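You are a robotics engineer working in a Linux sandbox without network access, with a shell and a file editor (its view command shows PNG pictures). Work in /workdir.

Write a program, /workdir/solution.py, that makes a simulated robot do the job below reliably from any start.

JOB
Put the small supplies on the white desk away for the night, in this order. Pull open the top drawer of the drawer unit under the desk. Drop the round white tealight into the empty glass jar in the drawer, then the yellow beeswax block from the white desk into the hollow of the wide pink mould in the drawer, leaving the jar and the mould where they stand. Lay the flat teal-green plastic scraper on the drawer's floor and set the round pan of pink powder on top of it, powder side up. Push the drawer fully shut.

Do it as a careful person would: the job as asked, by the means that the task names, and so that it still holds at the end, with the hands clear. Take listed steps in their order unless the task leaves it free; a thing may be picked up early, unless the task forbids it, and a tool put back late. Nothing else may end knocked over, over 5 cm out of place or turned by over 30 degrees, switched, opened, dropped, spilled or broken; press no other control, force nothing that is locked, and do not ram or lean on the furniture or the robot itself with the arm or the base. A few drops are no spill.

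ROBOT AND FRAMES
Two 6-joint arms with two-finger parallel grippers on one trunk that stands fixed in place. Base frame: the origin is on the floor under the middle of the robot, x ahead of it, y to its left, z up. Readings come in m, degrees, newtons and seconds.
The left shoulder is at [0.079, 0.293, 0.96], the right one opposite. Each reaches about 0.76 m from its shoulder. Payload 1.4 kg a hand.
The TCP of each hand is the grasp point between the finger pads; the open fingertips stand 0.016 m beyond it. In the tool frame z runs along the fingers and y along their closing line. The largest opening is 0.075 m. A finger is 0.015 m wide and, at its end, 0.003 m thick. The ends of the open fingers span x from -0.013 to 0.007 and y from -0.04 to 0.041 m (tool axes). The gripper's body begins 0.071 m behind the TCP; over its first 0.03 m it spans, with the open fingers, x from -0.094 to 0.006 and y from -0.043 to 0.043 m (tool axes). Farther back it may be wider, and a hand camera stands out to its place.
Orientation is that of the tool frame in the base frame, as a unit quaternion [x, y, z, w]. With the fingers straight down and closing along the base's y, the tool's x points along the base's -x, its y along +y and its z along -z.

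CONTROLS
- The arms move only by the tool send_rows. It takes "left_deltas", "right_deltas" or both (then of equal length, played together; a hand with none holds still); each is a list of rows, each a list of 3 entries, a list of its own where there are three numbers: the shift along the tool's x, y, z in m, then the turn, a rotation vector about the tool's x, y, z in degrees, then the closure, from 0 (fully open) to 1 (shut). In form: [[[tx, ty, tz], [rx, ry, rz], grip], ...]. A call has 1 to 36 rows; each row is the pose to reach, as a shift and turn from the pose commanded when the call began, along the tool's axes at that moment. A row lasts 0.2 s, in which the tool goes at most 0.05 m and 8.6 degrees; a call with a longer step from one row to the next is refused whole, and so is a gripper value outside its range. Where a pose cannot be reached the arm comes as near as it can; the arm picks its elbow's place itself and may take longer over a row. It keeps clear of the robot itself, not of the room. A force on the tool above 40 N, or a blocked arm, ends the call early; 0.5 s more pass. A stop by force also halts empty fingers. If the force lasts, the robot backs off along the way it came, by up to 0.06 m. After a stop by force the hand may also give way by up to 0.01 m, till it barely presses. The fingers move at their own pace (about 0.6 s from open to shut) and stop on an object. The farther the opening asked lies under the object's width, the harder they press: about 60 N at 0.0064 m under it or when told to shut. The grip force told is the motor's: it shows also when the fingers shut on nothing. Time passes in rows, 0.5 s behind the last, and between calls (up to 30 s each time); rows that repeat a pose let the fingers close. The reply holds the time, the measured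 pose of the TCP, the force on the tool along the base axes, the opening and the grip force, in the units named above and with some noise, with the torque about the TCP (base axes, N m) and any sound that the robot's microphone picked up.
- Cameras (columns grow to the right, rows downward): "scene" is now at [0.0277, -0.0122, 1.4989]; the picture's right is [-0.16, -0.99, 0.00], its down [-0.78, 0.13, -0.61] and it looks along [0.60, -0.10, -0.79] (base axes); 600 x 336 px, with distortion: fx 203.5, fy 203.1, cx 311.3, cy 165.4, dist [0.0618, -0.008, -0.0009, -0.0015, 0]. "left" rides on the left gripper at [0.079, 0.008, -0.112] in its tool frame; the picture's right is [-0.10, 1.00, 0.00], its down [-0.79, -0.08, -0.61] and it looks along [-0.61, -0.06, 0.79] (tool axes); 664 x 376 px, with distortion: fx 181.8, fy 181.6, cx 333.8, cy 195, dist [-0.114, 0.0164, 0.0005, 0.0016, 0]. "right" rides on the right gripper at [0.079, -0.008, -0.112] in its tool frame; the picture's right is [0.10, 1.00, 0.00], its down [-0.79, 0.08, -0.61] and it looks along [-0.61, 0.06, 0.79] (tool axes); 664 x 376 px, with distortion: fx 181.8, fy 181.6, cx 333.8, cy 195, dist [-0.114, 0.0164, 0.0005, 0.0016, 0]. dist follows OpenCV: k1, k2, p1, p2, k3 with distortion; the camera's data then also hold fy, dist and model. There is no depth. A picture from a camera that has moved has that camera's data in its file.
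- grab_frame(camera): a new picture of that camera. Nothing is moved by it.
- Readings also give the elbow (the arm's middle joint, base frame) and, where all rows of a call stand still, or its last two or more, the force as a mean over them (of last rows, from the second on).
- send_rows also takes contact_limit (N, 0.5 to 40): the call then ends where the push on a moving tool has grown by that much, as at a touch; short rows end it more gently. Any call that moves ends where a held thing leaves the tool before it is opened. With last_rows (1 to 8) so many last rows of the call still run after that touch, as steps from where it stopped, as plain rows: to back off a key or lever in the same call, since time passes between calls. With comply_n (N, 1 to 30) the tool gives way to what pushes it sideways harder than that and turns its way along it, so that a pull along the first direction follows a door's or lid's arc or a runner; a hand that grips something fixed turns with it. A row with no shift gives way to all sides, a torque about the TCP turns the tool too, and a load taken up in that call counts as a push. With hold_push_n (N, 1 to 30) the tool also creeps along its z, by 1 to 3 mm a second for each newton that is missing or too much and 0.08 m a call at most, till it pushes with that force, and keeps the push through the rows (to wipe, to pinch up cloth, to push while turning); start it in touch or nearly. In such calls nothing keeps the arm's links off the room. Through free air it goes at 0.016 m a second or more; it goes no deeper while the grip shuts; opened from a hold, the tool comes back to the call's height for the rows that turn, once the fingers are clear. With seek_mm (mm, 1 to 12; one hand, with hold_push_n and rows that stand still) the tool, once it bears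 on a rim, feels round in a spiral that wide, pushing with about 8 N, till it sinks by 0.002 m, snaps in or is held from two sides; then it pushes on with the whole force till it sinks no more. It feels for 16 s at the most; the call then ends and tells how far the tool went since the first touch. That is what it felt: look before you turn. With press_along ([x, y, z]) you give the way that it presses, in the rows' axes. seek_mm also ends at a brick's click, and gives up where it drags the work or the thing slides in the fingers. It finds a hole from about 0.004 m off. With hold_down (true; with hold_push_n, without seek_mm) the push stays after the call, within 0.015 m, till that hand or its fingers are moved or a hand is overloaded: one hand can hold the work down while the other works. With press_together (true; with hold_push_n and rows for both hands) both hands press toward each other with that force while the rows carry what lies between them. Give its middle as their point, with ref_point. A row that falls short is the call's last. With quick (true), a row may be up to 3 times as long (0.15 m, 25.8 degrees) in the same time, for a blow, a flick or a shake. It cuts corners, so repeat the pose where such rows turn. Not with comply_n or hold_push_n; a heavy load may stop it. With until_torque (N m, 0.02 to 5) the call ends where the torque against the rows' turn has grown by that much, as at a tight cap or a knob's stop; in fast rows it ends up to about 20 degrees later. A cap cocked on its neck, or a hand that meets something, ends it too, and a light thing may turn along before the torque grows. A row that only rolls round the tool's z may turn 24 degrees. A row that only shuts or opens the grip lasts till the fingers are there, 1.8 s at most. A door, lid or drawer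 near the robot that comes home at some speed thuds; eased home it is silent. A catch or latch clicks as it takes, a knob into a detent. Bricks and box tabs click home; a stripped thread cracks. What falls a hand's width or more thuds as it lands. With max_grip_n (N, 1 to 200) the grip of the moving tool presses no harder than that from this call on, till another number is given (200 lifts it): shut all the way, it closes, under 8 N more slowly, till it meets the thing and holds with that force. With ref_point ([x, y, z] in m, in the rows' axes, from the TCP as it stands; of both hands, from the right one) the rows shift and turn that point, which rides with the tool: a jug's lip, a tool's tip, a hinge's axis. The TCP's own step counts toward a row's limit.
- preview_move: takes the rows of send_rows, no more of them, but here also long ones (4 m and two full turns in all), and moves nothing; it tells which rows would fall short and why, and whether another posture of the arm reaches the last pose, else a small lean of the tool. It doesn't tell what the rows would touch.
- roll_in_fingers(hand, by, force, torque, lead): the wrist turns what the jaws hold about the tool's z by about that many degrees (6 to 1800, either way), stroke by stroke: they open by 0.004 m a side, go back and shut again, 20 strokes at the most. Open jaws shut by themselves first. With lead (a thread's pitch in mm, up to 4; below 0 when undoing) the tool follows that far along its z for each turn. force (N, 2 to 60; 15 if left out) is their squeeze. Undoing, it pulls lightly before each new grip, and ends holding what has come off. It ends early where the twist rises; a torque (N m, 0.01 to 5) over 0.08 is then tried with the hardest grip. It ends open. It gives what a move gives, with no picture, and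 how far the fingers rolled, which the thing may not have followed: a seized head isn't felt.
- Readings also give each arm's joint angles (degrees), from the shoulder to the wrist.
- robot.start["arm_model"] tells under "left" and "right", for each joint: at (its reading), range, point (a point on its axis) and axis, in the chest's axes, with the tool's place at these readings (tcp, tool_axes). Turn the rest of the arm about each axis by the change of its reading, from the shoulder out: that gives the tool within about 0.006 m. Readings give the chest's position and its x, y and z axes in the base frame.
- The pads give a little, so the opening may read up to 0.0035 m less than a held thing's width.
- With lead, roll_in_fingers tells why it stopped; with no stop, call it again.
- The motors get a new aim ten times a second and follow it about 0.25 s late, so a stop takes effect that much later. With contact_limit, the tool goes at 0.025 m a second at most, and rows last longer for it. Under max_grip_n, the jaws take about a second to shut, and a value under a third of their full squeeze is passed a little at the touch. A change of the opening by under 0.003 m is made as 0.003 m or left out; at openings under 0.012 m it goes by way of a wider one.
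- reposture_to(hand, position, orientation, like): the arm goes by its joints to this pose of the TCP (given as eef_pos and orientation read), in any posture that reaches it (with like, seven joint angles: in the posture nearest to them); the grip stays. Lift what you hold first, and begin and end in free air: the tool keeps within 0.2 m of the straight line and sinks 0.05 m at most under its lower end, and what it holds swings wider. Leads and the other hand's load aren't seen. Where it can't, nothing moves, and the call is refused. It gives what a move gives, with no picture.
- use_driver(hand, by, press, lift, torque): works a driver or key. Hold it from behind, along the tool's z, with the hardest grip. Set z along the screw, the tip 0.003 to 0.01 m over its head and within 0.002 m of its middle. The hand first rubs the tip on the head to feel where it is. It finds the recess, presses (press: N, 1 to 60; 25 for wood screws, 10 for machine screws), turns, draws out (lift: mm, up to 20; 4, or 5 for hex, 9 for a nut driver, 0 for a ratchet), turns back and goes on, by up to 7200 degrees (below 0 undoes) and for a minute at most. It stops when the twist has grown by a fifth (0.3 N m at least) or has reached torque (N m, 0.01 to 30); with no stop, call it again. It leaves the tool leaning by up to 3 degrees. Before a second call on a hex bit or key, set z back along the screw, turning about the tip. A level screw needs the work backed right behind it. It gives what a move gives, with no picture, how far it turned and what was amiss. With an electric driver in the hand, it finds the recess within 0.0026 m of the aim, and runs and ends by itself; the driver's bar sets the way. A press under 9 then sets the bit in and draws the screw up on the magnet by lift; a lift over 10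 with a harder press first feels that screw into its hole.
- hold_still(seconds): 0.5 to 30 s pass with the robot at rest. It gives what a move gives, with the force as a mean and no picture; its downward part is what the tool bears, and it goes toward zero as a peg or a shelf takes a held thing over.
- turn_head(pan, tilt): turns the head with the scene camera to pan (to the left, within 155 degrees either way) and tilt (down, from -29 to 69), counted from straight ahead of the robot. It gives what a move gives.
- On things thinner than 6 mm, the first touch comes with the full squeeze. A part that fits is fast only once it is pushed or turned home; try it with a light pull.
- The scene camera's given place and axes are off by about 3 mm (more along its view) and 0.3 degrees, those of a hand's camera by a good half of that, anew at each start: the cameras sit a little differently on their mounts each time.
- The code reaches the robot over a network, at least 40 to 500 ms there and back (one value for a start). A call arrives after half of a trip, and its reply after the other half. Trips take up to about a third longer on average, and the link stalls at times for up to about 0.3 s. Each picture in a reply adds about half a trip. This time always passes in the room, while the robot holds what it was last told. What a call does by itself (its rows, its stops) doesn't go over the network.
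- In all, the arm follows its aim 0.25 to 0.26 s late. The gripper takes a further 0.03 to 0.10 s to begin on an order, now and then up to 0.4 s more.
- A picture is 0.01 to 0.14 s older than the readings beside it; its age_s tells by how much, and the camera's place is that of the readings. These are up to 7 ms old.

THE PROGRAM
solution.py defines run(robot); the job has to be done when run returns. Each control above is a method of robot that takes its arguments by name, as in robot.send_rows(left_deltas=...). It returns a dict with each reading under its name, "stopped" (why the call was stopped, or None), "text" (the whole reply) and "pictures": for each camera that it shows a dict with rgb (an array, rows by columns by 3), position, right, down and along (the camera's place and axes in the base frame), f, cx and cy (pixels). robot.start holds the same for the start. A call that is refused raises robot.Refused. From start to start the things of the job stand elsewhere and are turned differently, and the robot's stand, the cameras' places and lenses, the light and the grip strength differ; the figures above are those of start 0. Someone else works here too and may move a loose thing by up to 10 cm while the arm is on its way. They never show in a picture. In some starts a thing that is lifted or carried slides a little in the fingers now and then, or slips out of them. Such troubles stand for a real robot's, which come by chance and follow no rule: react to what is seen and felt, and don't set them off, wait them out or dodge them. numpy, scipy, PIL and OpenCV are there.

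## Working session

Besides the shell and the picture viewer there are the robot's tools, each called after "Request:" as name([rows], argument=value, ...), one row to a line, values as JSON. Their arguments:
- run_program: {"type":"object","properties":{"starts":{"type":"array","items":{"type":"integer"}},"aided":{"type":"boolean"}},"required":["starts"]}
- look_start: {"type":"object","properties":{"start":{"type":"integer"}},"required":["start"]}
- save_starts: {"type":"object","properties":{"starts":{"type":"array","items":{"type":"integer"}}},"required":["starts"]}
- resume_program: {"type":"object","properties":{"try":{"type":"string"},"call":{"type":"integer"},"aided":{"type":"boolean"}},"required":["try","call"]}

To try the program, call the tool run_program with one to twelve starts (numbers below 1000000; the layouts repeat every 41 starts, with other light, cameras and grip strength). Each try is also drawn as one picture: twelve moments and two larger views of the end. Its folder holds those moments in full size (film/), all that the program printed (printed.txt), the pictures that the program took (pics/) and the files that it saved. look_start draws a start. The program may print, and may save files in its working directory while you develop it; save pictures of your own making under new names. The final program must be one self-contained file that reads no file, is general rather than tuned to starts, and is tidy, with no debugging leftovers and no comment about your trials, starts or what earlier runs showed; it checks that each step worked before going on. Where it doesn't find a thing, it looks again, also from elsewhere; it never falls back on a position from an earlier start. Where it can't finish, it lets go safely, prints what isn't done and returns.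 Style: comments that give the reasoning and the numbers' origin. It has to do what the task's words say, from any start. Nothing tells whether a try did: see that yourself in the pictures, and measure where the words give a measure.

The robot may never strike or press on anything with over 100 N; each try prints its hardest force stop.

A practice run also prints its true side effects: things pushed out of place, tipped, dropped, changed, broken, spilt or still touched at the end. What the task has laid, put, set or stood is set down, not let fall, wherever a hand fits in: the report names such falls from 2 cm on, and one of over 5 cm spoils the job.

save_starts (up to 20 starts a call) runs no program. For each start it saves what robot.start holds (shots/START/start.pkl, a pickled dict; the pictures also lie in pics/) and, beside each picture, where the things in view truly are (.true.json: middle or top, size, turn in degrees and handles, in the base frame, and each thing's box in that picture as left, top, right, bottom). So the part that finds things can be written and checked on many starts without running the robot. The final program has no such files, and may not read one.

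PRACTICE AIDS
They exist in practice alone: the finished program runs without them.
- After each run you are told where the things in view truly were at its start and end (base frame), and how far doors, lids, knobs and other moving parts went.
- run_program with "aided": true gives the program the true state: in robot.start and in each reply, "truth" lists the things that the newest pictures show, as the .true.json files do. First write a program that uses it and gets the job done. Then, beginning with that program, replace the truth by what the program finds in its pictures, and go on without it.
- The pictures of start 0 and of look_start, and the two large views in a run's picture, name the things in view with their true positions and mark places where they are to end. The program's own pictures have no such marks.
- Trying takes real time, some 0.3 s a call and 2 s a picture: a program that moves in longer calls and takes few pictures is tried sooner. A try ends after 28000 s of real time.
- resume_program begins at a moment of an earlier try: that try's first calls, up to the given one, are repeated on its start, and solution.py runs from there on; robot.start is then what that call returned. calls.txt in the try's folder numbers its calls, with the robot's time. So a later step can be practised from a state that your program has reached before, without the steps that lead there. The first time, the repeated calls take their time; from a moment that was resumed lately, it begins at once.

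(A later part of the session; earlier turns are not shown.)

```bash
cd /workdir && cat src/p3*.py
```

```text
# -------------------------------------------------------------------- an arm
# A joint comes to rest this far short of its command, against the way it last moved (friction).
DEAD_BAND = rad([0.22, 0.68, 0.65, 0.42, 0.38, 0.3])
LEVER = np.array([0.45, 0.45, 0.35, 0.25, 0.18, 0.1])      # m of travel for a radian of each joint
STIFFNESS = np.array([80, 80, 80, 20, 10, 10.0])           # N m a radian, from how the tool gives under a push
FULL_OPEN = 0.075


class Arm:
    """One arm. Postures `q` are joint readings; poses are where the tool truly is."""

    def __init__(self, robot, hand, world):
        self.robot, self.hand, self.world = robot, hand, world
        self.other = None
        # The true tool axes differ from the read ones by an offset in each of tool_angles(), and
        # the true TCP lies up to 15 mm higher or lower. Both are learnt from the hand's pictures.
        self.offset, self.offset_cov = np.zeros(4), np.eye(4) * rad(2.0) ** 2
        self.shift = np.zeros(3)
        self.band = np.stack([-DEAD_BAND, DEAD_BAND])
        self.grip = 0.0
        self.held, self.load = 0.0, np.zeros((0, 4))        # the width of what it carries, and its spheres
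        self.note(robot.start)
        self.command = self.q.copy()

    def note(self, reply):
        self.pos = np.array(reply[self.hand + "_eef_pos"], float)
        self.q = inverse(self.hand, self.pos, Rotation.from_quat(reply[self.hand + "_orientation"]).as_matrix())
        self.width = reply[self.hand + "_width"]

    def pose(self, q=None):
        q = self.q if q is None else q
        return forward(self.hand, q)[0] + self.shift, tool_axes(*np.moveaxis(tool_angles(q) + self.offset, -1, 0))

    def solve(self, pos, rot):
        pos = pos - self.shift
        angles = wrist_angles(self.hand, pos, rot)[1] - self.offset
        return inverse(self.hand, pos, tool_axes(*np.moveaxis(angles, -1, 0)))

    # ---- clearance
    def spheres(self, q, width=None):
        """Centres and radii: fingertips, the rest of the hand, what it holds, and the arm."""
        pad = [0, (self.width if width is None else width) / 2, 0, 0]
        fingers = np.stack([FINGER + pad, (FINGER + pad) * [1, -1, 1, 1]], 1).reshape(-1, 4)
        balls = np.vstack([fingers, BODY, CAMERA_BALL * [1, SIDE[self.hand], 1, 1], self.load])
        (pos, rot), points = self.pose(q), forward(self.hand, q)[2]
        on_hand = pos[..., None, :] + balls[:, :3] @ np.swapaxes(rot, -1, -2)
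        first, second, share = LINKS[:, 0].astype(int), LINKS[:, 1].astype(int), LINKS[:, 2:3]
        on_arm = points[..., first, :] * (1 - share) + points[..., second, :] * share
        return np.concatenate([on_hand, on_arm], -2), np.r_[balls[:, 3], LINKS[:, 3]]

    def clearance(self, q, width=None, skip=(), touch=()):
        """The least gap to anything, for each posture; -1 where a joint is out of range. Solids in
        `skip` do not count, those in `touch` only for what lies behind the fingertips."""
        q = np.asarray(q)
        gaps = np.full(q.shape[:-1], -1.0)
        valid = slack(q) > 0
        if not valid.any():
            return gaps
        centres, radii = self.spheres(q[valid], width)
        centres = centres.astype(np.float32)
        least = np.full(len(centres), 1.0)
        for name, solid in self.world.solids(skip).items():
            gap = distance(centres, np.float32(solid)) - radii
            if name == "platform":
                gap[:, -1] = 1.0            # the upper arm is mounted on it
            least = np.minimum(least, gap[:, TIPS if name in touch else 0:].min(1))
        theirs, their_radii = self.other.spheres(self.other.q)
        for centre, radius in zip(theirs[-len(LINKS) - 8::2], their_radii[-len(LINKS) - 8::2]):
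            gap = np.linalg.norm(centres[:, ::2] - centre, axis=-1) - radii[::2] - radius
            least = np.minimum(least, gap.min(1) - 0.04)
        # The camera on its rod can fold back against its own arm.
        camera = centres[:, 2 * len(FINGER) + len(BODY), None]
        gap = np.linalg.norm(camera - centres[:, -len(LINKS) + 1:], axis=-1) - radii[-len(LINKS) + 1:]
        gaps[valid] = np.minimum(least, gap.min(1) - CAMERA_BALL[3])
        return gaps

    def can_reach(self, pos, rot, skip, touch):
        """Whether a planned pose is still good after a correction; a little less room will do."""
        q = self.solve(pos, rot)
        return slack(q) > -rad(2) and self.clearance(np.clip(q, Q_LOW + 1e-3, Q_HIGH - 1e-3), None, skip, touch) > -0.003

    # ---- moving
    def send(self, commands, grips, **limits):
        """Play commanded postures as rows. False if the robot stopped or fell short."""
        for start in range(0, len(commands), 36):
            pos0, rot0, _ = forward(self.hand, self.command)
            pos, rot, _ = forward(self.hand, commands[start:start + 36])
            turns = Rotation.from_matrix(rot0.T @ rot).as_rotvec(degrees=True)
            rows = [[shift.tolist(), spin.tolist(), float(grip)]
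                    for shift, spin, grip in zip((pos - pos0) @ rot0, turns, grips[start:])]
            reply = self.robot.send_rows(**{self.hand + "_deltas": rows}, **limits)
            self.note(reply)
            self.other.note(reply)
            halted = reply["stopped"] or "out of reach" in reply["text"]
            self.command = self.q.copy() if halted else commands[start:start + 36][-1]      # a halt resets it
            if self.held and (self.width < self.held - 0.008 or "left the tool" in (reply["stopped"] or "")):
                self.held, self.load = 0.0, np.zeros((0, 4))
                raise Slipped
            if halted:
                return False
        return True

    def follow(self, path, speed=0.15, free=True, press=0.0):
        """Go through the postures of `path` at `speed` (m/s), easing in and out. Each joint is
        commanded ahead by its dead band; in `free` air the band is measured anew afterwards.
        The fingertips bear down with `press` (N)."""
        path = np.vstack([self.q, path])
        pos, rot, _ = forward(self.hand, path)
        spin = Rotation.from_matrix(np.swapaxes(rot[:-1], 1, 2) @ rot[1:]).magnitude()
        # Turning counts as 0.33 m a radian, which keeps a row under the robot's 8.6 degrees.
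        steps = np.max([np.linalg.norm(np.diff(pos, axis=0), axis=1), 0.33 * spin,
                        0.25 * np.abs(np.diff(path, axis=0)).max(1)], axis=0)
        along = np.r_[0, np.cumsum(steps + 1e-9)]
        count = int(np.ceil(along[-1] / (0.2 * speed))) + 1
        pace = np.minimum(1, 0.4 * np.minimum(np.arange(count + 1) + 1, np.arange(count, -1, -1) + 1))
        pace = np.r_[pace[:-1], pace[-2:-1], pace[-1:]] if count > 3 else pace
        marks = np.cumsum(pace) / pace.sum() * along[-1]
        wanted = np.stack([np.interp(marks, along, joint) for joint in path.T], 1)
        lead, commands = self.command - self.q, []
        for step, q in zip(np.diff(np.vstack([self.q, wanted]), axis=0), wanted):
            lead = np.clip(lead + 10 * step, *self.band)
            commands.append(q + lead)
        before, commands = self.q, commands + press * self.give(wanted)[0]
        done = self.send(self.spaced(commands), [self.grip] * 1000)
        if done and free:
            # A lag beyond what friction explains means that the robot's command is not where it was thought.
            lag = np.clip(self.command - self.q, -3 * DEAD_BAND, 3 * DEAD_BAND)
            self.command = self.q + lag
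            last = path[-1] - np.array([np.interp(along[-1] - 0.015, along, joint) for joint in path.T])
            moved = (np.abs(last) > rad(0.2)) & (last * (self.q - before) > rad(0.2) * np.abs(last))
            self.band[0] += 0.5 * (moved & (last < 0)) * (np.clip(lag, -2 * DEAD_BAND, 0) - self.band[0])
            self.band[1] += 0.5 * (moved & (last > 0)) * (np.clip(lag, 0, 2 * DEAD_BAND) - self.band[1])
        return done

    def give(self, q):
        """The change of command that makes the fingertips press straight down with 1 N, and how far
        that would take them in free air."""
        pos, rot, _ = forward(self.hand, q[..., None, :] + 1e-5 * np.eye(7, 6))
        height = pos[..., 2] + TIP * rot[..., 2, 2]
        lever = (height[..., :6] - height[..., 6:]) / 1e-5
        return -lever / STIFFNESS, (lever ** 2 / STIFFNESS).sum(-1)

    def spaced(self, commands):
        """The commands, with more put between any two that are too far apart for one row."""
        rows = [self.command]
        for q in commands:
            (pos0, pos1), (rot0, rot1), _ = forward(self.hand, np.stack([rows[-1], q]))
            size = max(np.linalg.norm(pos1 - pos0) / 0.044, Rotation.from_matrix(rot0.T @ rot1).magnitude() / rad(7.6))
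            rows.extend(np.linspace(rows[-1], q, int(size) + 2)[1:])
        return np.array(rows[1:])

    def line(self, pos, rot=None):
        """Postures along the straight way from here to a pose."""
        pos0, rot0 = self.pose()
        rot = rot0 if rot is None else rot
        spin = Rotation.from_matrix(rot0.T @ rot).as_rotvec()
        count = int(max(np.linalg.norm(pos - pos0) / 0.01, np.linalg.norm(spin) / 0.05)) + 2
        share = np.linspace(0, 1, count)[1:, None]
        return self.solve(pos0 + share * (pos - pos0), rot0 @ Rotation.from_rotvec(share * spin).as_matrix())

    def move(self, pos, rot=None, speed=0.08, free=True, press=0.0):
        """Go straight to a pose, as far as the joints allow."""
        path = self.line(pos, rot)
        return self.follow(np.clip(path, Q_LOW - rad(2), Q_HIGH + rad(2)), speed, free, press)

    def nudge(self, shift):
        """Move the command on by `shift`, slowly, wherever the arm itself has got to."""
        pos, rot, _ = forward(self.hand, self.command)
        rows = inverse(self.hand, pos + np.linspace(0, 1, 4)[1:, None] * shift, np.stack([rot] * 3))
        return self.send(np.clip(rows, Q_LOW - rad(2), Q_HIGH + rad(2)), [self.grip] * 3)

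    def settle(self, pos, rot, within=0.0015):
        """Work off what friction has left of the way to a pose, joint by joint."""
        goal = np.clip(self.solve(pos, rot), Q_LOW - rad(2), Q_HIGH + rad(2))
        for _ in range(6):
            error, lead = goal - self.q, self.command - self.q
            if np.linalg.norm(self.pose(goal)[0] - self.pose()[0]) < within:
                return
            # A joint that has to turn back first crosses most of its dead band.
            back = (np.abs(error * LEVER) > 0.0005) & (lead * np.sign(error) < 0.4 * DEAD_BAND)
            lead = np.clip(np.where(back, 0.4 * DEAD_BAND * np.sign(error), lead), -4 * DEAD_BAND, 4 * DEAD_BAND)
            rows = self.spaced([goal + lead] * 2)
            if not self.send(rows, [self.grip] * len(rows)):
                return

    def bear_down(self, most):
        """Sink in steps of 7 mm, by `most` at the most, until something bears the hand. Friction hides
        the force of so light a touch, but the readings falling behind tell of it. The first step does
        not count, as joints that turn back stand still in it."""
        start = self.pose()[0][2]
        for step in range(int(most / 0.007) + 3):
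            before, (change, sink) = self.pose()[0][2], self.give(self.q)
            self.send(self.command + np.linspace(0, 0.007 / sink, 3)[1:, None] * change, [self.grip] * 2)
            if step and before - self.pose()[0][2] < 0.0025:
                return True
            if start - self.pose()[0][2] > most:
                break
        return False

    def fingers(self, opening, force=None):
        """Open to a width, or with `force` shut on whatever lies between the pads."""
        self.grip = 1.0 if force else float(np.clip(1 - opening / FULL_OPEN, 0, 1))
        limits = {"max_grip_n": force} if force else {}
        rows = 7 if force else 3
        self.send(np.tile(self.command, (rows, 1)), [self.grip] * rows, **limits)


# -------------------------------------------------------------- finding a way
def find_way(start, goal, postures, gap_at, low, high, rng):
    """A clear way between two points of some space, by two random trees that grow together.
    `postures` maps points to joint angles and `gap_at` postures to their spare clearance."""
    def steps(a, b):
        qa, qb = postures(np.stack([a, b]))
        return np.linspace(a, b, int(max(np.abs((qb - qa) * LEVER).sum(), 0.2 * np.abs(b - a).max()) / 0.015) + 2)

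    def reach(a, b):
        """The last clear point on the way from a to b, and whether that is b."""
        points = steps(a, b)
        q = postures(points)
        bad = gap_at(q) < 0
        bad[1:] |= np.abs(np.diff(q, axis=0)).max(1) > 0.35
        bad[0] = False
        return (points[max(bad.argmax() - 2, 0)], False) if bad.any() else (b, True)

    trees = [[(start, None)], [(goal, None)]]
    way = [start, goal] if reach(start, goal)[1] else None
    for count in range(500):
        if way:
            break
        grown, other = trees[count % 2], trees[1 - count % 2]
        spread = rng.choice([0.08, 0.16, 0.3]) * (high - low)
        aim = np.clip(start + rng.random() * (goal - start) + rng.normal(size=len(start)) * spread, low, high)
        ends = []
        for tree in (grown, other):
            near = min(tree, key=lambda node: np.abs((node[0] - aim) / (high - low)).sum())
            aim, met = reach(near[0], aim)
            tree.append((aim, near))
            ends.append(tree[-1])
        if met:
            halves = [[], []]
            for half, node in zip(halves, ends[::-1] if count % 2 else ends):
                while node:
                    half.append(node[0])
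                    node = node[1]
            way = halves[0][::-1] + halves[1][1:]
    if way is None:
        return None
    for _ in range(40 if len(way) > 2 else 0):      # take short cuts
        i, j = np.sort(rng.integers(0, len(way) - 1, 2))
        a, b = (way[k] + rng.random() * (way[k + 1] - way[k]) for k in (i, j))
        if i < j and reach(a, b)[1]:
            way = way[:i + 1] + [a, b] + way[j + 1:]
    return postures(np.vstack([steps(a, b)[1:] for a, b in zip(way, way[1:])]))
```

```bash
cd /workdir && cat src/p4*.py
```

```text
# ------------------------------------------------------------------ pictures
class View:
    """A picture with its camera. `hidden` marks where the robot itself is in the way."""

    def __init__(self, picture):
        self.rgb = picture["rgb"].astype(np.float32)
        self.grey = self.rgb.mean(2)
        self.focal = np.array([picture["f"], picture.get("fy", picture["f"])])
        self.centre = np.array([picture["cx"], picture["cy"]])
        self.dist = np.array(picture.get("dist", np.zeros(5)), float)
        self.pos = np.array(picture["position"], float)
        self.rot = Rotation.from_matrix(np.stack([picture[k] for k in ("right", "down", "along")], 1)).as_matrix()
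        self.hidden = np.zeros(self.grey.shape, np.uint8)

    def pixels(self, local, limit=5.5):
        """Pixels of points given in the camera's own axes; far outside where there are none."""
        xy = local[..., :2] / np.maximum(local[..., 2:], 1e-4)
        x, y, r2 = xy[..., 0], xy[..., 1], (xy ** 2).sum(-1)
        k1, k2, p1, p2, _ = self.dist
        bent = xy * (1 + k1 * r2 + k2 * r2 * r2)[..., None] + np.stack(
            [2 * p1 * x * y + p2 * (r2 + 2 * x * x), p1 * (r2 + 2 * y * y) + 2 * p2 * x * y], -1)
        return np.where((r2 < limit)[..., None], bent * self.focal + self.centre, -999.0)

    def project(self, points):
        return self.pixels((points - self.pos) @ self.rot)

    def ray(self, uv):
        """The directions in which pixels look."""
        xy = (uv - self.centre) / self.focal
        for _ in range(12):
            local = np.concatenate([xy, np.ones_like(xy[..., :1])], -1)
            xy = np.clip(xy + (uv - self.pixels(local, np.inf)) / self.focal, -2.5, 2.5)
        return unit(local) @ self.rot.T

    def meet(self, uv, z):
        """Where the pixels' rays meet a level."""
        ray = self.ray(uv)
        return self.pos + ray * (z - self.pos[2]) / np.minimum(ray[..., 2:], -1e-3)

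    def at(self, uv, image):
        """The image between its pixels; NaN outside of it and behind the robot."""
        place = [uv[..., 1], uv[..., 0]]
        blocked = map_coordinates(self.hidden, place, order=0, cval=1) > 0
        return np.where(blocked, np.nan, map_coordinates(image, place, order=1, mode="nearest"))

    def sample(self, points, image):
        return self.at(self.project(points), image)

    def hide_balls(self, centres, radii):
        """Mark spheres as hidden, by their outline as seen from the camera."""
        angles = np.linspace(0, 2 * np.pi, 14)[:, None]
        for centre, radius in zip(centres, radii):
            sight = centre - self.pos
            side = unit(np.cross(sight, [0.3, 0.5, 0.8]))
            rim = centre + radius * (np.cos(angles) * side + np.sin(angles) * np.cross(unit(sight), side))
            self.hide_hull(rim)

    def hide_hull(self, points, grow=0):
        uv = self.project(points)
        uv = uv[uv[:, 0] > -999]
        if len(uv) > 2:
            hull = cv2.convexHull(np.round(uv).astype(np.int32))
            cv2.fillConvexPoly(self.hidden, hull, 1)
            if grow:
                cv2.polylines(self.hidden, [hull], True, 1, 2 * grow)

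    def hide_robot(self, arms):
        x, y, z = combos([-0.08, 0.16], np.linspace(-0.42, 0.42, 15), [0.865, 0.9])
        self.hide_hull(np.stack([x, y, z], 1))
        for arm in arms:
            centres, radii = arm.spheres(arm.q)
            shoulder, elbow = forward(arm.hand, arm.q)[2][:2]
            self.hide_balls(centres, radii + 0.012)
            self.hide_balls(shoulder + np.linspace(-0.15, 1, 8)[:, None] * (elbow - shoulder), [0.052] * 8)

    def segments(self):
        """Straight edges: for each, the normal of its plane of sight, the ray to its middle
        (both in the camera's axes) and the angle that it spans."""
        x, y = np.meshgrid(np.arange(-420.0, 420), np.arange(-260.0, 240))
        focal = self.focal[0]
        uv = self.pixels(np.stack([x / focal, y / focal, np.ones_like(x)], -1)).astype(np.float32)
        flat = cv2.remap(self.grey, uv[..., 0], uv[..., 1], cv2.INTER_CUBIC, borderMode=cv2.BORDER_REPLICATE)
        found = cv2.createLineSegmentDetector(cv2.LSD_REFINE_STD, 0.8, 0.8, 1.0).detect(
            flat.clip(0, 255).astype(np.uint8))[0]
        ends = np.zeros((0, 2, 2)) if found is None else found.reshape(-1, 2, 2)
        rays = unit(np.concatenate([(ends - [420, 260]) / focal, np.ones(ends.shape[:2] + (1,))], -1))
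        share = np.linspace(0, 1, 9)[:, None]
        along = self.pixels(rays[:, :1] * (1 - share) + rays[:, 1:] * share)
        normals = np.cross(rays[:, 0], rays[:, 1])
        span = np.linalg.norm(normals, axis=1)
        keep = (span > 0.07) & (np.isnan(self.at(along, self.grey)).mean(1) < 0.3)
        return unit(normals[keep]), unit(rays[keep].sum(1)), span[keep]


def robust_step(residual, jacobian, sigma, prior_info, prior_pull, scale):
    """One Gauss-Newton step in which residuals well beyond `scale` lose their weight."""
    weight = 1 / (1 + (residual / scale) ** 2) ** 2 / sigma ** 2
    info = jacobian.T @ (jacobian * weight[:, None]) + prior_info
    return -np.linalg.solve(info, jacobian.T @ (weight * residual) + prior_info @ prior_pull), info


def learn_tilt(arm, view):
    """Most straight edges in the room run along the desk's three axes. How they lie in a hand's
    picture tells the hand's true orientation to about 0.3 degrees, and so the arm's offsets."""
    normals, middles, span = view.segments()
    sigma = np.hypot(0.004 / span, 0.004)           # 0.75 px over the length, and 0.25 degrees
    angles = tool_angles(arm.q)
    in_tool = tool_axes(*angles).T @ view.rot

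    def misfit(offset):
        axes = (tool_axes(*(angles + offset)) @ in_tool).T @ arm.world.axes
        return normals @ axes / np.maximum(np.sqrt(1 - (middles @ axes) ** 2), 0.2)

    # Play in the gears shifts the offsets a little from posture to posture.
    cov = arm.offset_cov + np.eye(4) * rad(0.25) ** 2
    offset, rows, info = arm.offset.copy(), np.arange(len(span)), np.linalg.inv(cov)
    for width in (0.06, 0.03, 0.015, 0.008, 0.004, 0, 0, 0):
        all_three = misfit(offset)
        nearest = np.abs(all_three).argmin(1)
        residual = all_three[rows, nearest]
        jacobian = np.stack([(misfit(offset + 1e-5 * e)[rows, nearest] - residual) / 1e-5 for e in np.eye(4)], 1)
        step, info = robust_step(residual, jacobian, sigma, np.linalg.inv(cov), offset - arm.offset,
                                 2 * np.hypot(sigma, width))
        offset += step
    arm.offset, arm.offset_cov = offset, np.linalg.inv(info)


def hand_view(arm, picture):
    """The view of a hand's camera, put where the camera truly is."""
    view = View(picture)
    pos, read, _ = forward(arm.hand, arm.q)
    view.hide_robot([arm.other])
    for side in (1, -1):                            # its own fingers and body
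        pad = arm.width / 2
        finger = [[x, side * (pad + y), z] for x, z, thick in ((0.007, 0.016, 0.003), (-0.006, 0.016, 0.003),
                  (0.008, -0.058, 0.026), (-0.095, -0.058, 0.026)) for y in (0, thick)]
        view.hide_hull(pos + np.array(finger) @ read.T, grow=5)
    body = np.stack(combos([-0.095, 0.008], [-0.048, 0.048], [-0.056, -0.087]), 1)
    view.hide_hull(pos + body @ read.T, grow=4)
    column = np.stack(combos([-0.06, -0.012], [-0.032, 0.032], [-0.08, -0.11, -0.13]), 1)
    view.hide_hull(pos + column @ read.T, grow=4)
    learn_tilt(arm, view)
    error = arm.pose()[1] @ read.T
    view.pos, view.rot = pos + arm.shift + error @ (view.pos - pos), error @ view.rot
    return view


def edge_offsets(view, uv, normals, image, reach):
    """Where along each normal (px, within `reach`) the image falls most steeply, and how steeply
    (NaN where that cannot be seen)."""
    steps = np.arange(-reach, reach + 0.1, 0.5)
    profile = view.at(uv[:, None] + steps[:, None] * normals[:, None], image)
    fall = gaussian_filter1d(-np.gradient(profile, 0.5, axis=1), 1.0, axis=1, truncate=2)
    blocked = np.isnan(fall[:, len(steps) // 2])
    fall = np.nan_to_num(fall)
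    k, rows = fall[:, 1:-1].argmax(1) + 1, np.arange(len(uv))
    before, peak, after = fall[rows, k - 1], fall[rows, k], fall[rows, k + 1]
    strength = np.where((before == 0) | (after == 0) | (peak < np.maximum(before, after)), 0, peak)
    return steps[k] + 0.5 * summit(before, peak, after), np.where(blocked, np.nan, strength)


def summit(before, peak, after):
    """Where the parabola through three evenly spaced values is highest, in steps from the middle one."""
    return np.clip(0.5 * (before - after) / np.minimum(before - 2 * peak + after, -1e-9), -1, 1)


def box_mean(image, rows, cols, least=0.25):
    """For each cell, the mean of `image` over the given offsets (from, to); NaN where less than
    the share `least` of them was seen."""
    kernel = np.zeros((2 * max(np.abs(rows)) + 1, 2 * max(np.abs(cols)) + 1), np.float32)
    r, c = kernel.shape[0] // 2, kernel.shape[1] // 2
    kernel[r + rows[0]:r + rows[1] + 1, c + cols[0]:c + cols[1] + 1] = 1
    return kernel_mean(image, kernel, least)


def kernel_mean(image, kernel, least):
    kernel = np.float32(kernel / kernel.sum())
    total, seen = (cv2.filter2D(np.float32(layer), -1, kernel, borderType=cv2.BORDER_CONSTANT)
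                   for layer in (np.nan_to_num(image), np.isfinite(image)))
    return np.where(seen > least, total / np.maximum(seen, 1e-3), np.nan)


# ------------------------------------------------------------ finding the desk
def find_desk(view):
    """The desk frame (origin, heading) from the free corner of the white top, or None."""
    # The room's level edges run two ways, at right angles: this gives the heading but for quarter turns.
    normals, _, span = view.segments()
    level = np.cross(normals @ view.rot.T, UP)
    headings, trial = np.arctan2(level[:, 1], level[:, 0]), rad(np.arange(0, 90, 0.25))
    votes = (span * np.exp(-(wrap(trial[:, None] - headings, np.pi / 2) / rad(1.2)) ** 2)).sum(1)
    light, cell = np.log(view.rgb[..., 2] + 8), 0.005        # blue parts the white top best from the beige floor
    a, u = np.meshgrid(*[np.arange(-1.3, 1.3, cell)] * 2, indexing="ij")
    best = (0.0, None, None)
    for heading in trial[votes.argmax()] + np.arange(4) * np.pi / 2:
        plane = np.stack([a, u, np.full_like(a, DESK_TOP)], -1) @ turn(2, heading).T
        top = view.sample(plane, light)
        # A corner is bright inside both of its edges, and the strip behind the front edge is even.
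        front = box_mean(top, (-6, -2), (-110, -4)) - box_mean(top, (2, 6), (-110, -4))
        end = box_mean(top, (-60, -4), (-6, -2)) - box_mean(top, (-60, -4), (2, 6))
        beyond = np.nan_to_num(box_mean(top, (-6, -2), (4, 24)) - box_mean(top, (2, 6), (4, 24)))
        rough = box_mean(np.abs(top - box_mean(top, (-3, 3), (-3, 3))), (-60, -4), (-100, -4))
        score = np.nan_to_num(np.minimum(front, end) + 0.3 * (front + end) - np.abs(beyond) - 5 * rough, nan=-1)
        score[np.hypot(a, u - DESK_END) > 0.9] = -1          # the handle is within the robot's reach
        k = np.unravel_index(score.argmax(), score.shape)
        if score[k] > best[0]:
            best = (score[k], plane[k], heading)
    if best[1] is None:
        return None
    # Fit the two edges to a fraction of a pixel. Points and outward normals are from the corner.
    front, end = np.linspace(-0.7, -0.01, 70), np.linspace(-0.33, -0.01, 40)
    points = np.vstack([np.outer(front, [0, 1, 0]), np.outer(end, [1, 0, 0])])
    outward = np.repeat([[1, 0, 0], [0, 1, 0]], [len(front), len(end)], axis=0)
    fit = np.r_[best[1][:2], best[2]]

    def place(x, shift=0.0):
        return view.project(np.r_[x[:2], DESK_TOP] + (points + shift) @ turn(2, x[2]).T)

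    for reach in (4, 3, 2, 2):
        uv = place(fit)
        run = unit(place(fit, 0.001 * np.cross(UP, outward)) - uv)
        normals = np.stack([-run[:, 1], run[:, 0]], 1)
        offset, strength = edge_offsets(view, uv, normals, view.grey, reach)
        jacobian = np.stack([((place(fit + 1e-5 * e) - uv) * normals).sum(1) / 1e-5 for e in np.eye(3)], 1)
        good = strength > 3
        if min(good[:len(front)].sum(), good[len(front):].sum()) < 8:
            return None
        fit += robust_step(-offset[good], jacobian[good], 0.3, np.eye(3), np.zeros(3), reach / 2)[0]
    return np.r_[fit[:2], 0] - turn(2, fit[2]) @ [DESK_EDGE, DESK_END, 0], wrap(fit[2])


def find_front(view, world):
    """How far the drawer's front is from where it was expected, as a hand's camera sees it from
    close by: the shift that best lays the panel's upper and lower edge and the shiny bar on the picture."""
    light, along = gaussian_filter(np.log(view.grey + 8), 0.6), world.axes[:, 1]
    a, z = combos(*[np.arange(-0.033, 0.0331, 0.0015)] * 2)

    def edge(line_a, line_z, half, aside=0.0):
        points = world.point(world.opening + line_a + a[:, None], np.linspace(-half, half, 24), line_z + z[:, None])
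        sight = points - view.pos
        across = unit(np.cross(along, sight))
        step = across * 0.004 * np.linalg.norm(sight, axis=-1, keepdims=True)       # about 0.7 px
        points = points + aside * across
        return np.nan_to_num(np.tanh((view.sample(points + step, light) - view.sample(points - step, light)) / 0.08))

    score = sum(np.abs(edge(PANEL_FACE, level, PANEL_HALF - 0.02).mean(1)) for level in (PANEL_TOP, PANEL_FOOT))
    for aside, weight in ((0.0, 0.2), (0.003, 0.3), (0.006, 0.6), (0.0105, -0.5), (0.014, -0.3)):
        score += weight * sum(np.abs(edge(0.0, BAR_Z, 0.06, side * aside)).mean(1) for side in (1, -1))
    k = (score - 0.08 * (a ** 2 + z ** 2) / 0.015 ** 2).argmax()
    return np.array([a[k], 0, z[k]]) @ world.axes.T, score[k]
```

```bash
cd /workdir && cat src/p5*.py
```

```text
# -------------------------------------------------------------- finding things
def rounded(length, width, corner, z, shift=0.0):
    """Points round a level rectangle with round corners; a circle if they are as large as can be."""
    angles = rad(np.arange(0, 360, 10) + 5)
    c, s = np.cos(angles), np.sin(angles)
    return np.stack([shift + np.sign(c) * (length / 2 - corner) + corner * c,
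                     np.sign(s) * (width / 2 - corner) + corner * s, np.full(len(c), z)], 1)


def circle(radius, z):
    return rounded(2 * radius, 2 * radius, radius, z)


# The coloured part of each thing, from the middle of its foot, as measured in close pictures. Of the
# pan it is the powder. The scraper is ground to an edge at one end, and the mould tapers to its foot.
SHAPE = {"pan": circle(0.0217, 0.012),
         "block": np.vstack([rounded(0.0435, 0.0285, 0.001, 0), rounded(0.0435, 0.0285, 0.001, 0.0155)]),
         "scraper": np.vstack([rounded(0.0735, 0.0485, 0.004, 0), rounded(0.049, 0.0485, 0.003, 0.0065, -0.012)]),
         "mould": np.vstack([rounded(0.1, 0.1, 0.012, 0), rounded(0.11, 0.11, 0.012, 0.033)])}
# Colours in the plane of log(R/G) and log(B/G): the hue's range in degrees and the least saturation.
COLOUR = {"block": (-95, -52, 0.3), "scraper": (155, 215, 0.17), "pan": (11, 50, 0.22),
          "mould": (9, 45, 0.4), "roller": (-15, 10, 0.4), "pegs": (-80, -40, 0.17)}
# The colourless things are drawn, as upright cones (radius and height of both ends, in mm) painted one
# over the other, with the log of their brightness against the surroundings as fitted to close
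# pictures. The tealight: its shadow, the cup's wall, the cup's inside, the wax and the wick. The jar:
# its thick foot, its wall, the hollow, the bright rim and the mouth.
DRAWING = {name: [(np.vstack([circle(r0, z0), circle(r1, z1)]) / 1000, shade) for r0, z0, r1, z1, shade in cones]
           for name, cones in {
    "tealight": [(22.5, 0, 19, 17, -0.07), (19, 0, 19, 17, -0.12), (19, 17, 19, 17, -0.19),
                 (18, 15.5, 18, 15.5, 0.04), (0.6, 15.5, 0.6, 19.5, -0.22)],
    "jar": [(25.5, 0, 31.5, 68, -0.03), (25, 15, 33, 68, 0.13), (20, 12, 31, 68, 0.03),
            (31.5, 68, 31.5, 68, 0.2), (27.6, 68, 27.6, 68, 0.04)]}.items()}
# The least match for a thing that is expected at a place, and for one that might be anywhere. In plain
# view the tealight scores 0.6 to 0.9 and the jar 0.3 to 0.75; other things up to 0.55 and 0.4.
KNOWN_MATCH, NEW_MATCH = {"tealight": 0.45, "jar": 0.28}, {"tealight": 0.6, "jar": 0.45}
GRAIN = 0.007               # detail fainter than this (in log brightness) is the camera's own


def regions(world):
    """Where loose things can lie: the level of the desk and of the drawer's floor, each with its
    bounds (a from, a to, u from, u to)."""
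    found = {DESK_TOP: (-CLEAR_DEPTH, DESK_EDGE, -0.62, DESK_END)}
    if world.opening > 0.3:
        found[FLOOR_Z] = (PANEL_FACE, world.opening + INNER_FRONT, -INNER_HALF, INNER_HALF)
    return found


def within(world, points, bounds, margin=0.0):
    a, u, _ = np.moveaxis(world.local(points), -1, 0)
    return (a > bounds[0] + margin) & (a < bounds[1] - margin) & (u > bounds[2] + margin) & (u < bounds[3] - margin)


def cuts(eye, points, solid):
    """Whether the straight line from `eye` to each point passes through a box."""
    x, y, yaw, half_l, half_w, _, low, high = solid
    middle, half = np.array([x, y, (low + high) / 2]), np.array([half_l, half_w, (high - low) / 2])
    begin, run = (eye - middle) @ turn(2, yaw), (points - eye) @ turn(2, yaw) + 1e-9
    one, two = (-half - begin) / run, (half - begin) / run
    return np.maximum(np.minimum(one, two).max(-1), 0) < np.minimum(np.maximum(one, two).min(-1), 1)


def detail(image):
    """Fine detail alone, without the grain and without soft shadows and gleams."""
    return cv2.GaussianBlur(image, (0, 0), 0.7) - cv2.GaussianBlur(image, (0, 0), 2.5)


class Sight:
    """What one view shows of the loose things."""

    def __init__(self, view, world):
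        self.view, self.world = view, world
        # The desk and the drawer are white, so their middle colour is the camera's cast.
        white = np.vstack([world.point(*combos(np.linspace(a0, a1, 24)[1:-1], np.linspace(u0, u1, 30)[1:-1]), level + 0.001)
                           for level, (a0, a1, u0, u1) in regions(world).items()])
        white = white[self.in_sight(white)]
        tint = np.stack([view.sample(white, view.rgb[..., k]) for k in range(3)], 1)
        tint = np.median((tint + 1) / (tint + 1).mean(1, keepdims=True), axis=0) if len(white) > 10 else np.ones(3)
        self.rgb = view.rgb / np.float32(tint)
        light = np.log(self.rgb + 10)
        self.chroma = light[..., [0, 2]] - light[..., 1:2]
        smooth = cv2.GaussianBlur(self.chroma, (0, 0), 0.7)
        self.hue = np.degrees(np.arctan2(smooth[..., 1], smooth[..., 0]))
        self.saturation = np.hypot(smooth[..., 0], smooth[..., 1])
        # Hard edges and glints are held down, or they would drown the faint ones that are sought.
        # From straight above, the jar's rim is less bright than speckled, so speckle counts as brightness.
        grey = light.mean(2)
        speckle = np.minimum(np.abs(grey - cv2.GaussianBlur(grey, (0, 0), 0.7)), 0.03)
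        self.fine = {name: 0.07 * np.tanh(detail(image) / 0.07)
                     for name, image in (("tealight", grey), ("jar", grey + 8 * speckle))}

    def in_sight(self, points):
        """Which points are in the picture, with neither the robot nor the furniture before them."""
        seen = np.isfinite(self.view.sample(points, self.view.grey))
        solids = self.world.solids()
        for name in ("desk", "unit", "panel", "near_wall", "far_wall", "front_wall"):
            if name in solids:
                seen &= ~cuts(self.view.pos, points, solids[name])
        return seen

    # ---- coloured things
    def coloured(self, name):
        low, high, least = COLOUR[name]
        return ((self.hue - low) % 360 < high - low) & (self.saturation > least) & (self.view.hidden == 0)

    def cover(self, points):
        """The pixels in sight within the outline of some points."""
        mask, uv = np.zeros_like(self.view.hidden), self.view.project(points)
        uv = uv[uv[:, 0] > -999]
        if len(uv) > 2:
            cv2.fillConvexPoly(mask, cv2.convexHull(np.int32(np.round(8 * uv))), 1, shift=3)
        return (mask > 0) & (self.view.hidden == 0)

    def fit(self, name, start, spread, reaches=(10, 7, 4, 3, 2, 2)):
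        """Fit a thing's outline to the edges of its colour. `start` is x, y, z and heading, and
        `spread` how well each is known. Gives the fit and the shares of the outline that are in
        sight and that match."""
        view, hue = self.view, rad(np.mean(COLOUR[name][:2]))
        start, info = np.array(start, float), np.diag(1 / np.square(spread))
        fit, axis = start.copy(), np.float32([np.cos(hue), np.sin(hue)])
        # Ratios of colours take no notice of shading, but only differences put a blurred edge where it is.
        coarse, exact = self.chroma @ axis, (self.rgb[..., [0, 2]] - self.rgb[..., 1:2]) @ axis / 60

        def body(x):
            return SHAPE[name] @ turn(2, x[3]).T + x[:3]

        for reach in reaches:
            local = (body(fit) - view.pos) @ view.rot
            if local[:, 2].min() < 0.02:
                return fit, 0.0, 0.0
            flat = local[:, :2] / local[:, 2:]
            first = cv2.convexHull(np.float32(flat), returnPoints=False)[:, 0]
            second = np.roll(first, -1)
            along = np.r_[0, np.cumsum(np.linalg.norm(flat[second] - flat[first], axis=1) + 1e-9)]
            marks = np.interp((np.arange(64) + 0.5) / 64 * along[-1], along, np.arange(len(along)))
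            first, second, share = first[marks.astype(int)], second[marks.astype(int)], marks[:, None] % 1

            def outline(x, on=0.0):
                return body(x)[first] * (1 - share - on) + body(x)[second] * (share + on)

            uv = view.project(outline(fit))
            run = unit(view.project(outline(fit, 0.01)) - uv)
            normals = np.stack([run[:, 1], -run[:, 0]], 1)
            offset, strength = edge_offsets(view, uv, normals, coarse if reach > 3 else exact, reach)
            seen = np.isfinite(strength) & self.in_sight(outline(fit) + 0.012 * UP)
            good = seen & (strength > 0.03)
            jacobian = np.stack([((view.project(outline(fit + 1e-5 * e)) - uv) * normals).sum(1) / 1e-5
                                 for e in np.eye(4)], 1)[good]
            step = np.zeros(4)
            for scale in (2 * reach, reach, reach / 2):
                step += robust_step(jacobian @ step - offset[good], jacobian, 0.8, info, fit + step - start, scale)[0]
            fit += step
        close = np.abs(jacobian @ step - offset[good]) < 0.9
        return fit, seen.mean(), close.sum() / max(seen.sum(), 1)

    def search_coloured(self, name, level, known):
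        """Of the patches of a thing's colour, the one that its shape fits best: foot and heading, or None."""
        view, mask, middle = self.view, self.coloured(name), SHAPE[name].mean(0) * UP
        bounds = regions(self.world).get(DESK_TOP if level > PANEL_TOP else FLOOR_Z)
        count, labels, stats, centres = cv2.connectedComponentsWithStats(np.uint8(mask))
        best = (0.55, None)

        def overlap(x, patch):
            shown = self.cover(SHAPE[name] @ turn(2, x[3]).T + x[:3])
            return (shown & mask).sum() / max((shown | patch).sum(), 1)

        for k in np.argsort(-stats[1:, 4])[:12] + 1:
            patch, pos = labels == k, view.meet(centres[k], level + middle[2]) - middle
            if not (bounds and within(self.world, pos, bounds, -0.01) and self.in_sight(pos[None] + middle + 0.01 * UP)[0]):
                continue
            if not 0.25 < stats[k, 4] / max(self.cover(SHAPE[name] + pos).sum(), 1) < 2.5 or stats[k, 4] < 8:
                continue
            starts = [np.r_[pos, yaw] for yaw in rad(np.arange(0, 1 if name == "pan" else 180, 15))]
            starts += [np.r_[known.pos, known.yaw]] if known else []
            start = max(starts, key=lambda x: overlap(x, patch))
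            for half_turn in (0, np.pi) if name == "scraper" else (0,):
                fit, seen, match = self.fit(name, start + [0, 0, 0, half_turn], [0.03, 0.03, 0.012, 0.3])
                fit, seen, match = self.fit(name, fit, [0.05, 0.05, 0.03, 0.3], (4, 3, 2))
                quality = 0.5 * (overlap(fit, patch) + match)
                if seen > 0.55 and match > 0.4 and abs(fit[2] - level) < 0.05 and quality > best[0]:
                    best = (quality, fit)
        self.score = best[0]
        return best[1]

    # ---- colourless things
    def match(self, name, pos, reach):
        """Slide the drawing of a thing at `pos` over the picture, by up to `reach` px. Gives how well
        it matches at best and the place there, at the same distance. The measure is the mean of the
        correlations of its six sectors, so that no single strong edge passes for the thing."""
        view, top = self.view, pos + SIZE[name][2] * UP
        patches, middle = [view.project(pos + points) for points, _ in DRAWING[name]], view.project(top)
        corner = np.floor(np.vstack(patches).min(0)).astype(int) - 4
        size = np.ceil(np.vstack(patches).max(0)).astype(int) + 5 - corner
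        if corner.min() < -900 or size.max() > 200:
            return 0.0, pos
        canvas = np.zeros(4 * size[::-1], np.float32)
        for uv, (_, shade) in zip(patches, DRAWING[name]):
            cv2.fillConvexPoly(canvas, cv2.convexHull(np.int32(np.round(32 * (uv - corner) + 12))), shade, shift=3)
        drawing = detail(cv2.resize(canvas, tuple(size), interpolation=cv2.INTER_AREA))
        shift = np.float32([[1, 0, reach - corner[0]], [0, 1, reach - corner[1]]])
        window, hidden = (cv2.warpAffine(image, shift, tuple(size + 2 * reach)) for image in (self.fine[name], view.hidden))
        window[hidden > 0] = 0
        inked = cv2.dilate(np.abs(drawing), np.ones((3, 3))) > 0.004
        x, y = np.meshgrid(*[np.arange(n) - at for n, at in zip(size, middle - corner)])
        sector, score = np.int32(np.arctan2(y, x) % (2 * np.pi) // (np.pi / 3)), 0.0
        for k in range(6):
            weight = np.float32(inked & (sector == k))
            power = np.maximum(cv2.matchTemplate(window ** 2, weight, cv2.TM_CCORR), 0) + GRAIN ** 2 * weight.sum()
            score = score + (cv2.matchTemplate(window, drawing * weight, cv2.TM_CCORR)
                             / np.sqrt(power * (drawing ** 2 * weight).sum() + 1e-12) / 6)
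        row, col = np.add(np.unravel_index(score[1:-1, 1:-1].argmax(), (2 * reach - 1,) * 2), 1)
        across, down = score[row, col - 1:col + 2], score[row - 1:row + 2, col]
        part = np.array([summit(*across), summit(*down)])
        best = score[row, col] + 0.25 * part @ [across[2] - across[0], down[2] - down[0]]
        ray = view.ray(middle + [col, row] + part - reach)
        return best, pos + view.pos + ray * np.linalg.norm(top - view.pos) - top

    def match_freely(self, name, pos, reach=3):
        """The same, with the distance found from the thing's size."""
        def tries(scales, reach):
            sight = pos + SIZE[name][2] * UP - self.view.pos
            return [self.match(name, pos + scale * sight, reach) for scale in scales], sight

        pos = max(tries([-0.06, 0, 0.06], reach)[0], key=lambda one: one[0])[1]
        fine, sight = tries(np.arange(-0.08, 0.081, 0.02), 3)
        scores = np.array([score for score, _ in fine])
        k = scores[1:-1].argmax() + 1
        return scores[k], fine[k][1] + 0.02 * summit(*gaussian_filter1d(scores, 0.7)[k - 1:k + 2]) * sight

    def scale(self, points):
        """Pixels to a metre at some points, the way in which the lens stretches them most."""
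        return np.max([np.linalg.norm(self.view.project(points + 0.01 * axis) - self.view.project(points), axis=-1)
                       for axis in np.eye(3)], axis=0) / 0.01

    def follow_drawn(self, name, pos, reach):
        """The colourless thing within `reach` (m) of where it should be: its foot and heading, or None."""
        top = pos + SIZE[name][2] * UP
        if not self.in_sight(top[None])[0] or self.scale(top) > 3000:
            return None
        score, pos = self.match_freely(name, pos, int(reach * self.scale(top)) + 3)
        self.score = score
        return np.r_[pos, 0] if score > KNOWN_MATCH[name] else None

    def search_drawn(self, name, level):
        """The same anywhere on a level. At a flat angle any straight edge looks like a rim, so such
        places are left to other views."""
        view, rise, bounds = self.view, SIZE[name][2] * UP, regions(self.world)[level]
        seeds = self.world.point(*combos(np.arange(*bounds[:2], 0.035) + 0.02, np.arange(*bounds[2:], 0.035) + 0.02), level)
        scales = self.scale(seeds + rise)
        usable = self.in_sight(seeds + rise) & (unit(view.pos - seeds - rise)[:, 2] > 0.4) & (scales > 170) & (scales < 3000)
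        tries = [self.match(name, seed, int(0.022 * scale) + 2) for seed, scale in zip(seeds[usable], scales[usable])]
        found = []
        for _, pos in sorted(tries, key=lambda one: -one[0])[:6]:
            pos = view.meet(view.project(pos + rise), level + rise[2]) - rise
            tint = self.saturation[self.cover(pos + rise + circle(0.022, 0))]
            if within(self.world, pos, bounds, 0.005) and len(tint) and np.median(tint) < 0.13:
                found.append(self.match_freely(name, pos))
        score, pos = max(found, key=lambda one: one[0], default=(0, None))
        self.score = score
        return np.r_[pos, 0] if score > NEW_MATCH[name] else None

    # ---- any thing
    def find(self, name, level, known=None):
        """The thing that rests on `level`, looked for first where it is `known` to be. Gives a Thing
        and how much higher the camera truly is than was thought, or None."""
        if name in DRAWING:
            fit = self.follow_drawn(name, known.pos, 0.025) if known else None
            fit = self.search_drawn(name, level) if fit is None and level in regions(self.world) else fit
        else:
            fit = self.search_coloured(name, level, known)
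        if fit is None:
            return None
        # The thing's size and its level each tell how far off it is. The size is good to 1.5 % and
        # 0.3 px; the camera's height is known to 10 mm.
        top = fit[:3] + SIZE[name][2] * UP
        sight = top - self.view.pos
        by_size = 0.015 ** 2 + (0.3 / (SIZE[name][1] * self.scale(top))) ** 2
        pos = fit[:3] + sight * (level - fit[2]) * sight[2] * by_size / (by_size * sight[2] ** 2 + 0.01 ** 2)
        return Thing(name, [*pos[:2], level], fit[3]), level - pos[2]

    def bystander(self, name, level):
        """The rectangle round a coloured thing that is only to be kept clear of, if all of it is in sight."""
        mask = self.coloured(name)
        for thing in self.world.things.values():
            if thing.name not in BYSTANDERS:
                mask &= ~self.cover(thing.corners(0.008))
        rows, cols = np.nonzero(mask)
        points = self.view.meet(np.stack([cols, rows], 1).astype(float), level + 0.008)
        points = points[within(self.world, points, regions(self.world)[level], 0.004) & self.in_sight(points)]
        if len(points) < 12:
            return None
        points = points[np.linalg.norm(points - np.median(points, axis=0), axis=1) < 0.075]
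        if len(points) < 12:
            return None
        middle, sides, angle = cv2.minAreaRect(np.float32(points[:, :2]))
        thing = Thing(name, [*middle, level], rad(angle), (*sides, 0.016, 0.002))
        whole = self.in_sight(thing.corners(0.01)[4:]).all()
        return thing if whole and 0.05 < max(sides) < 0.15 and min(sides) > 0.015 else None
```

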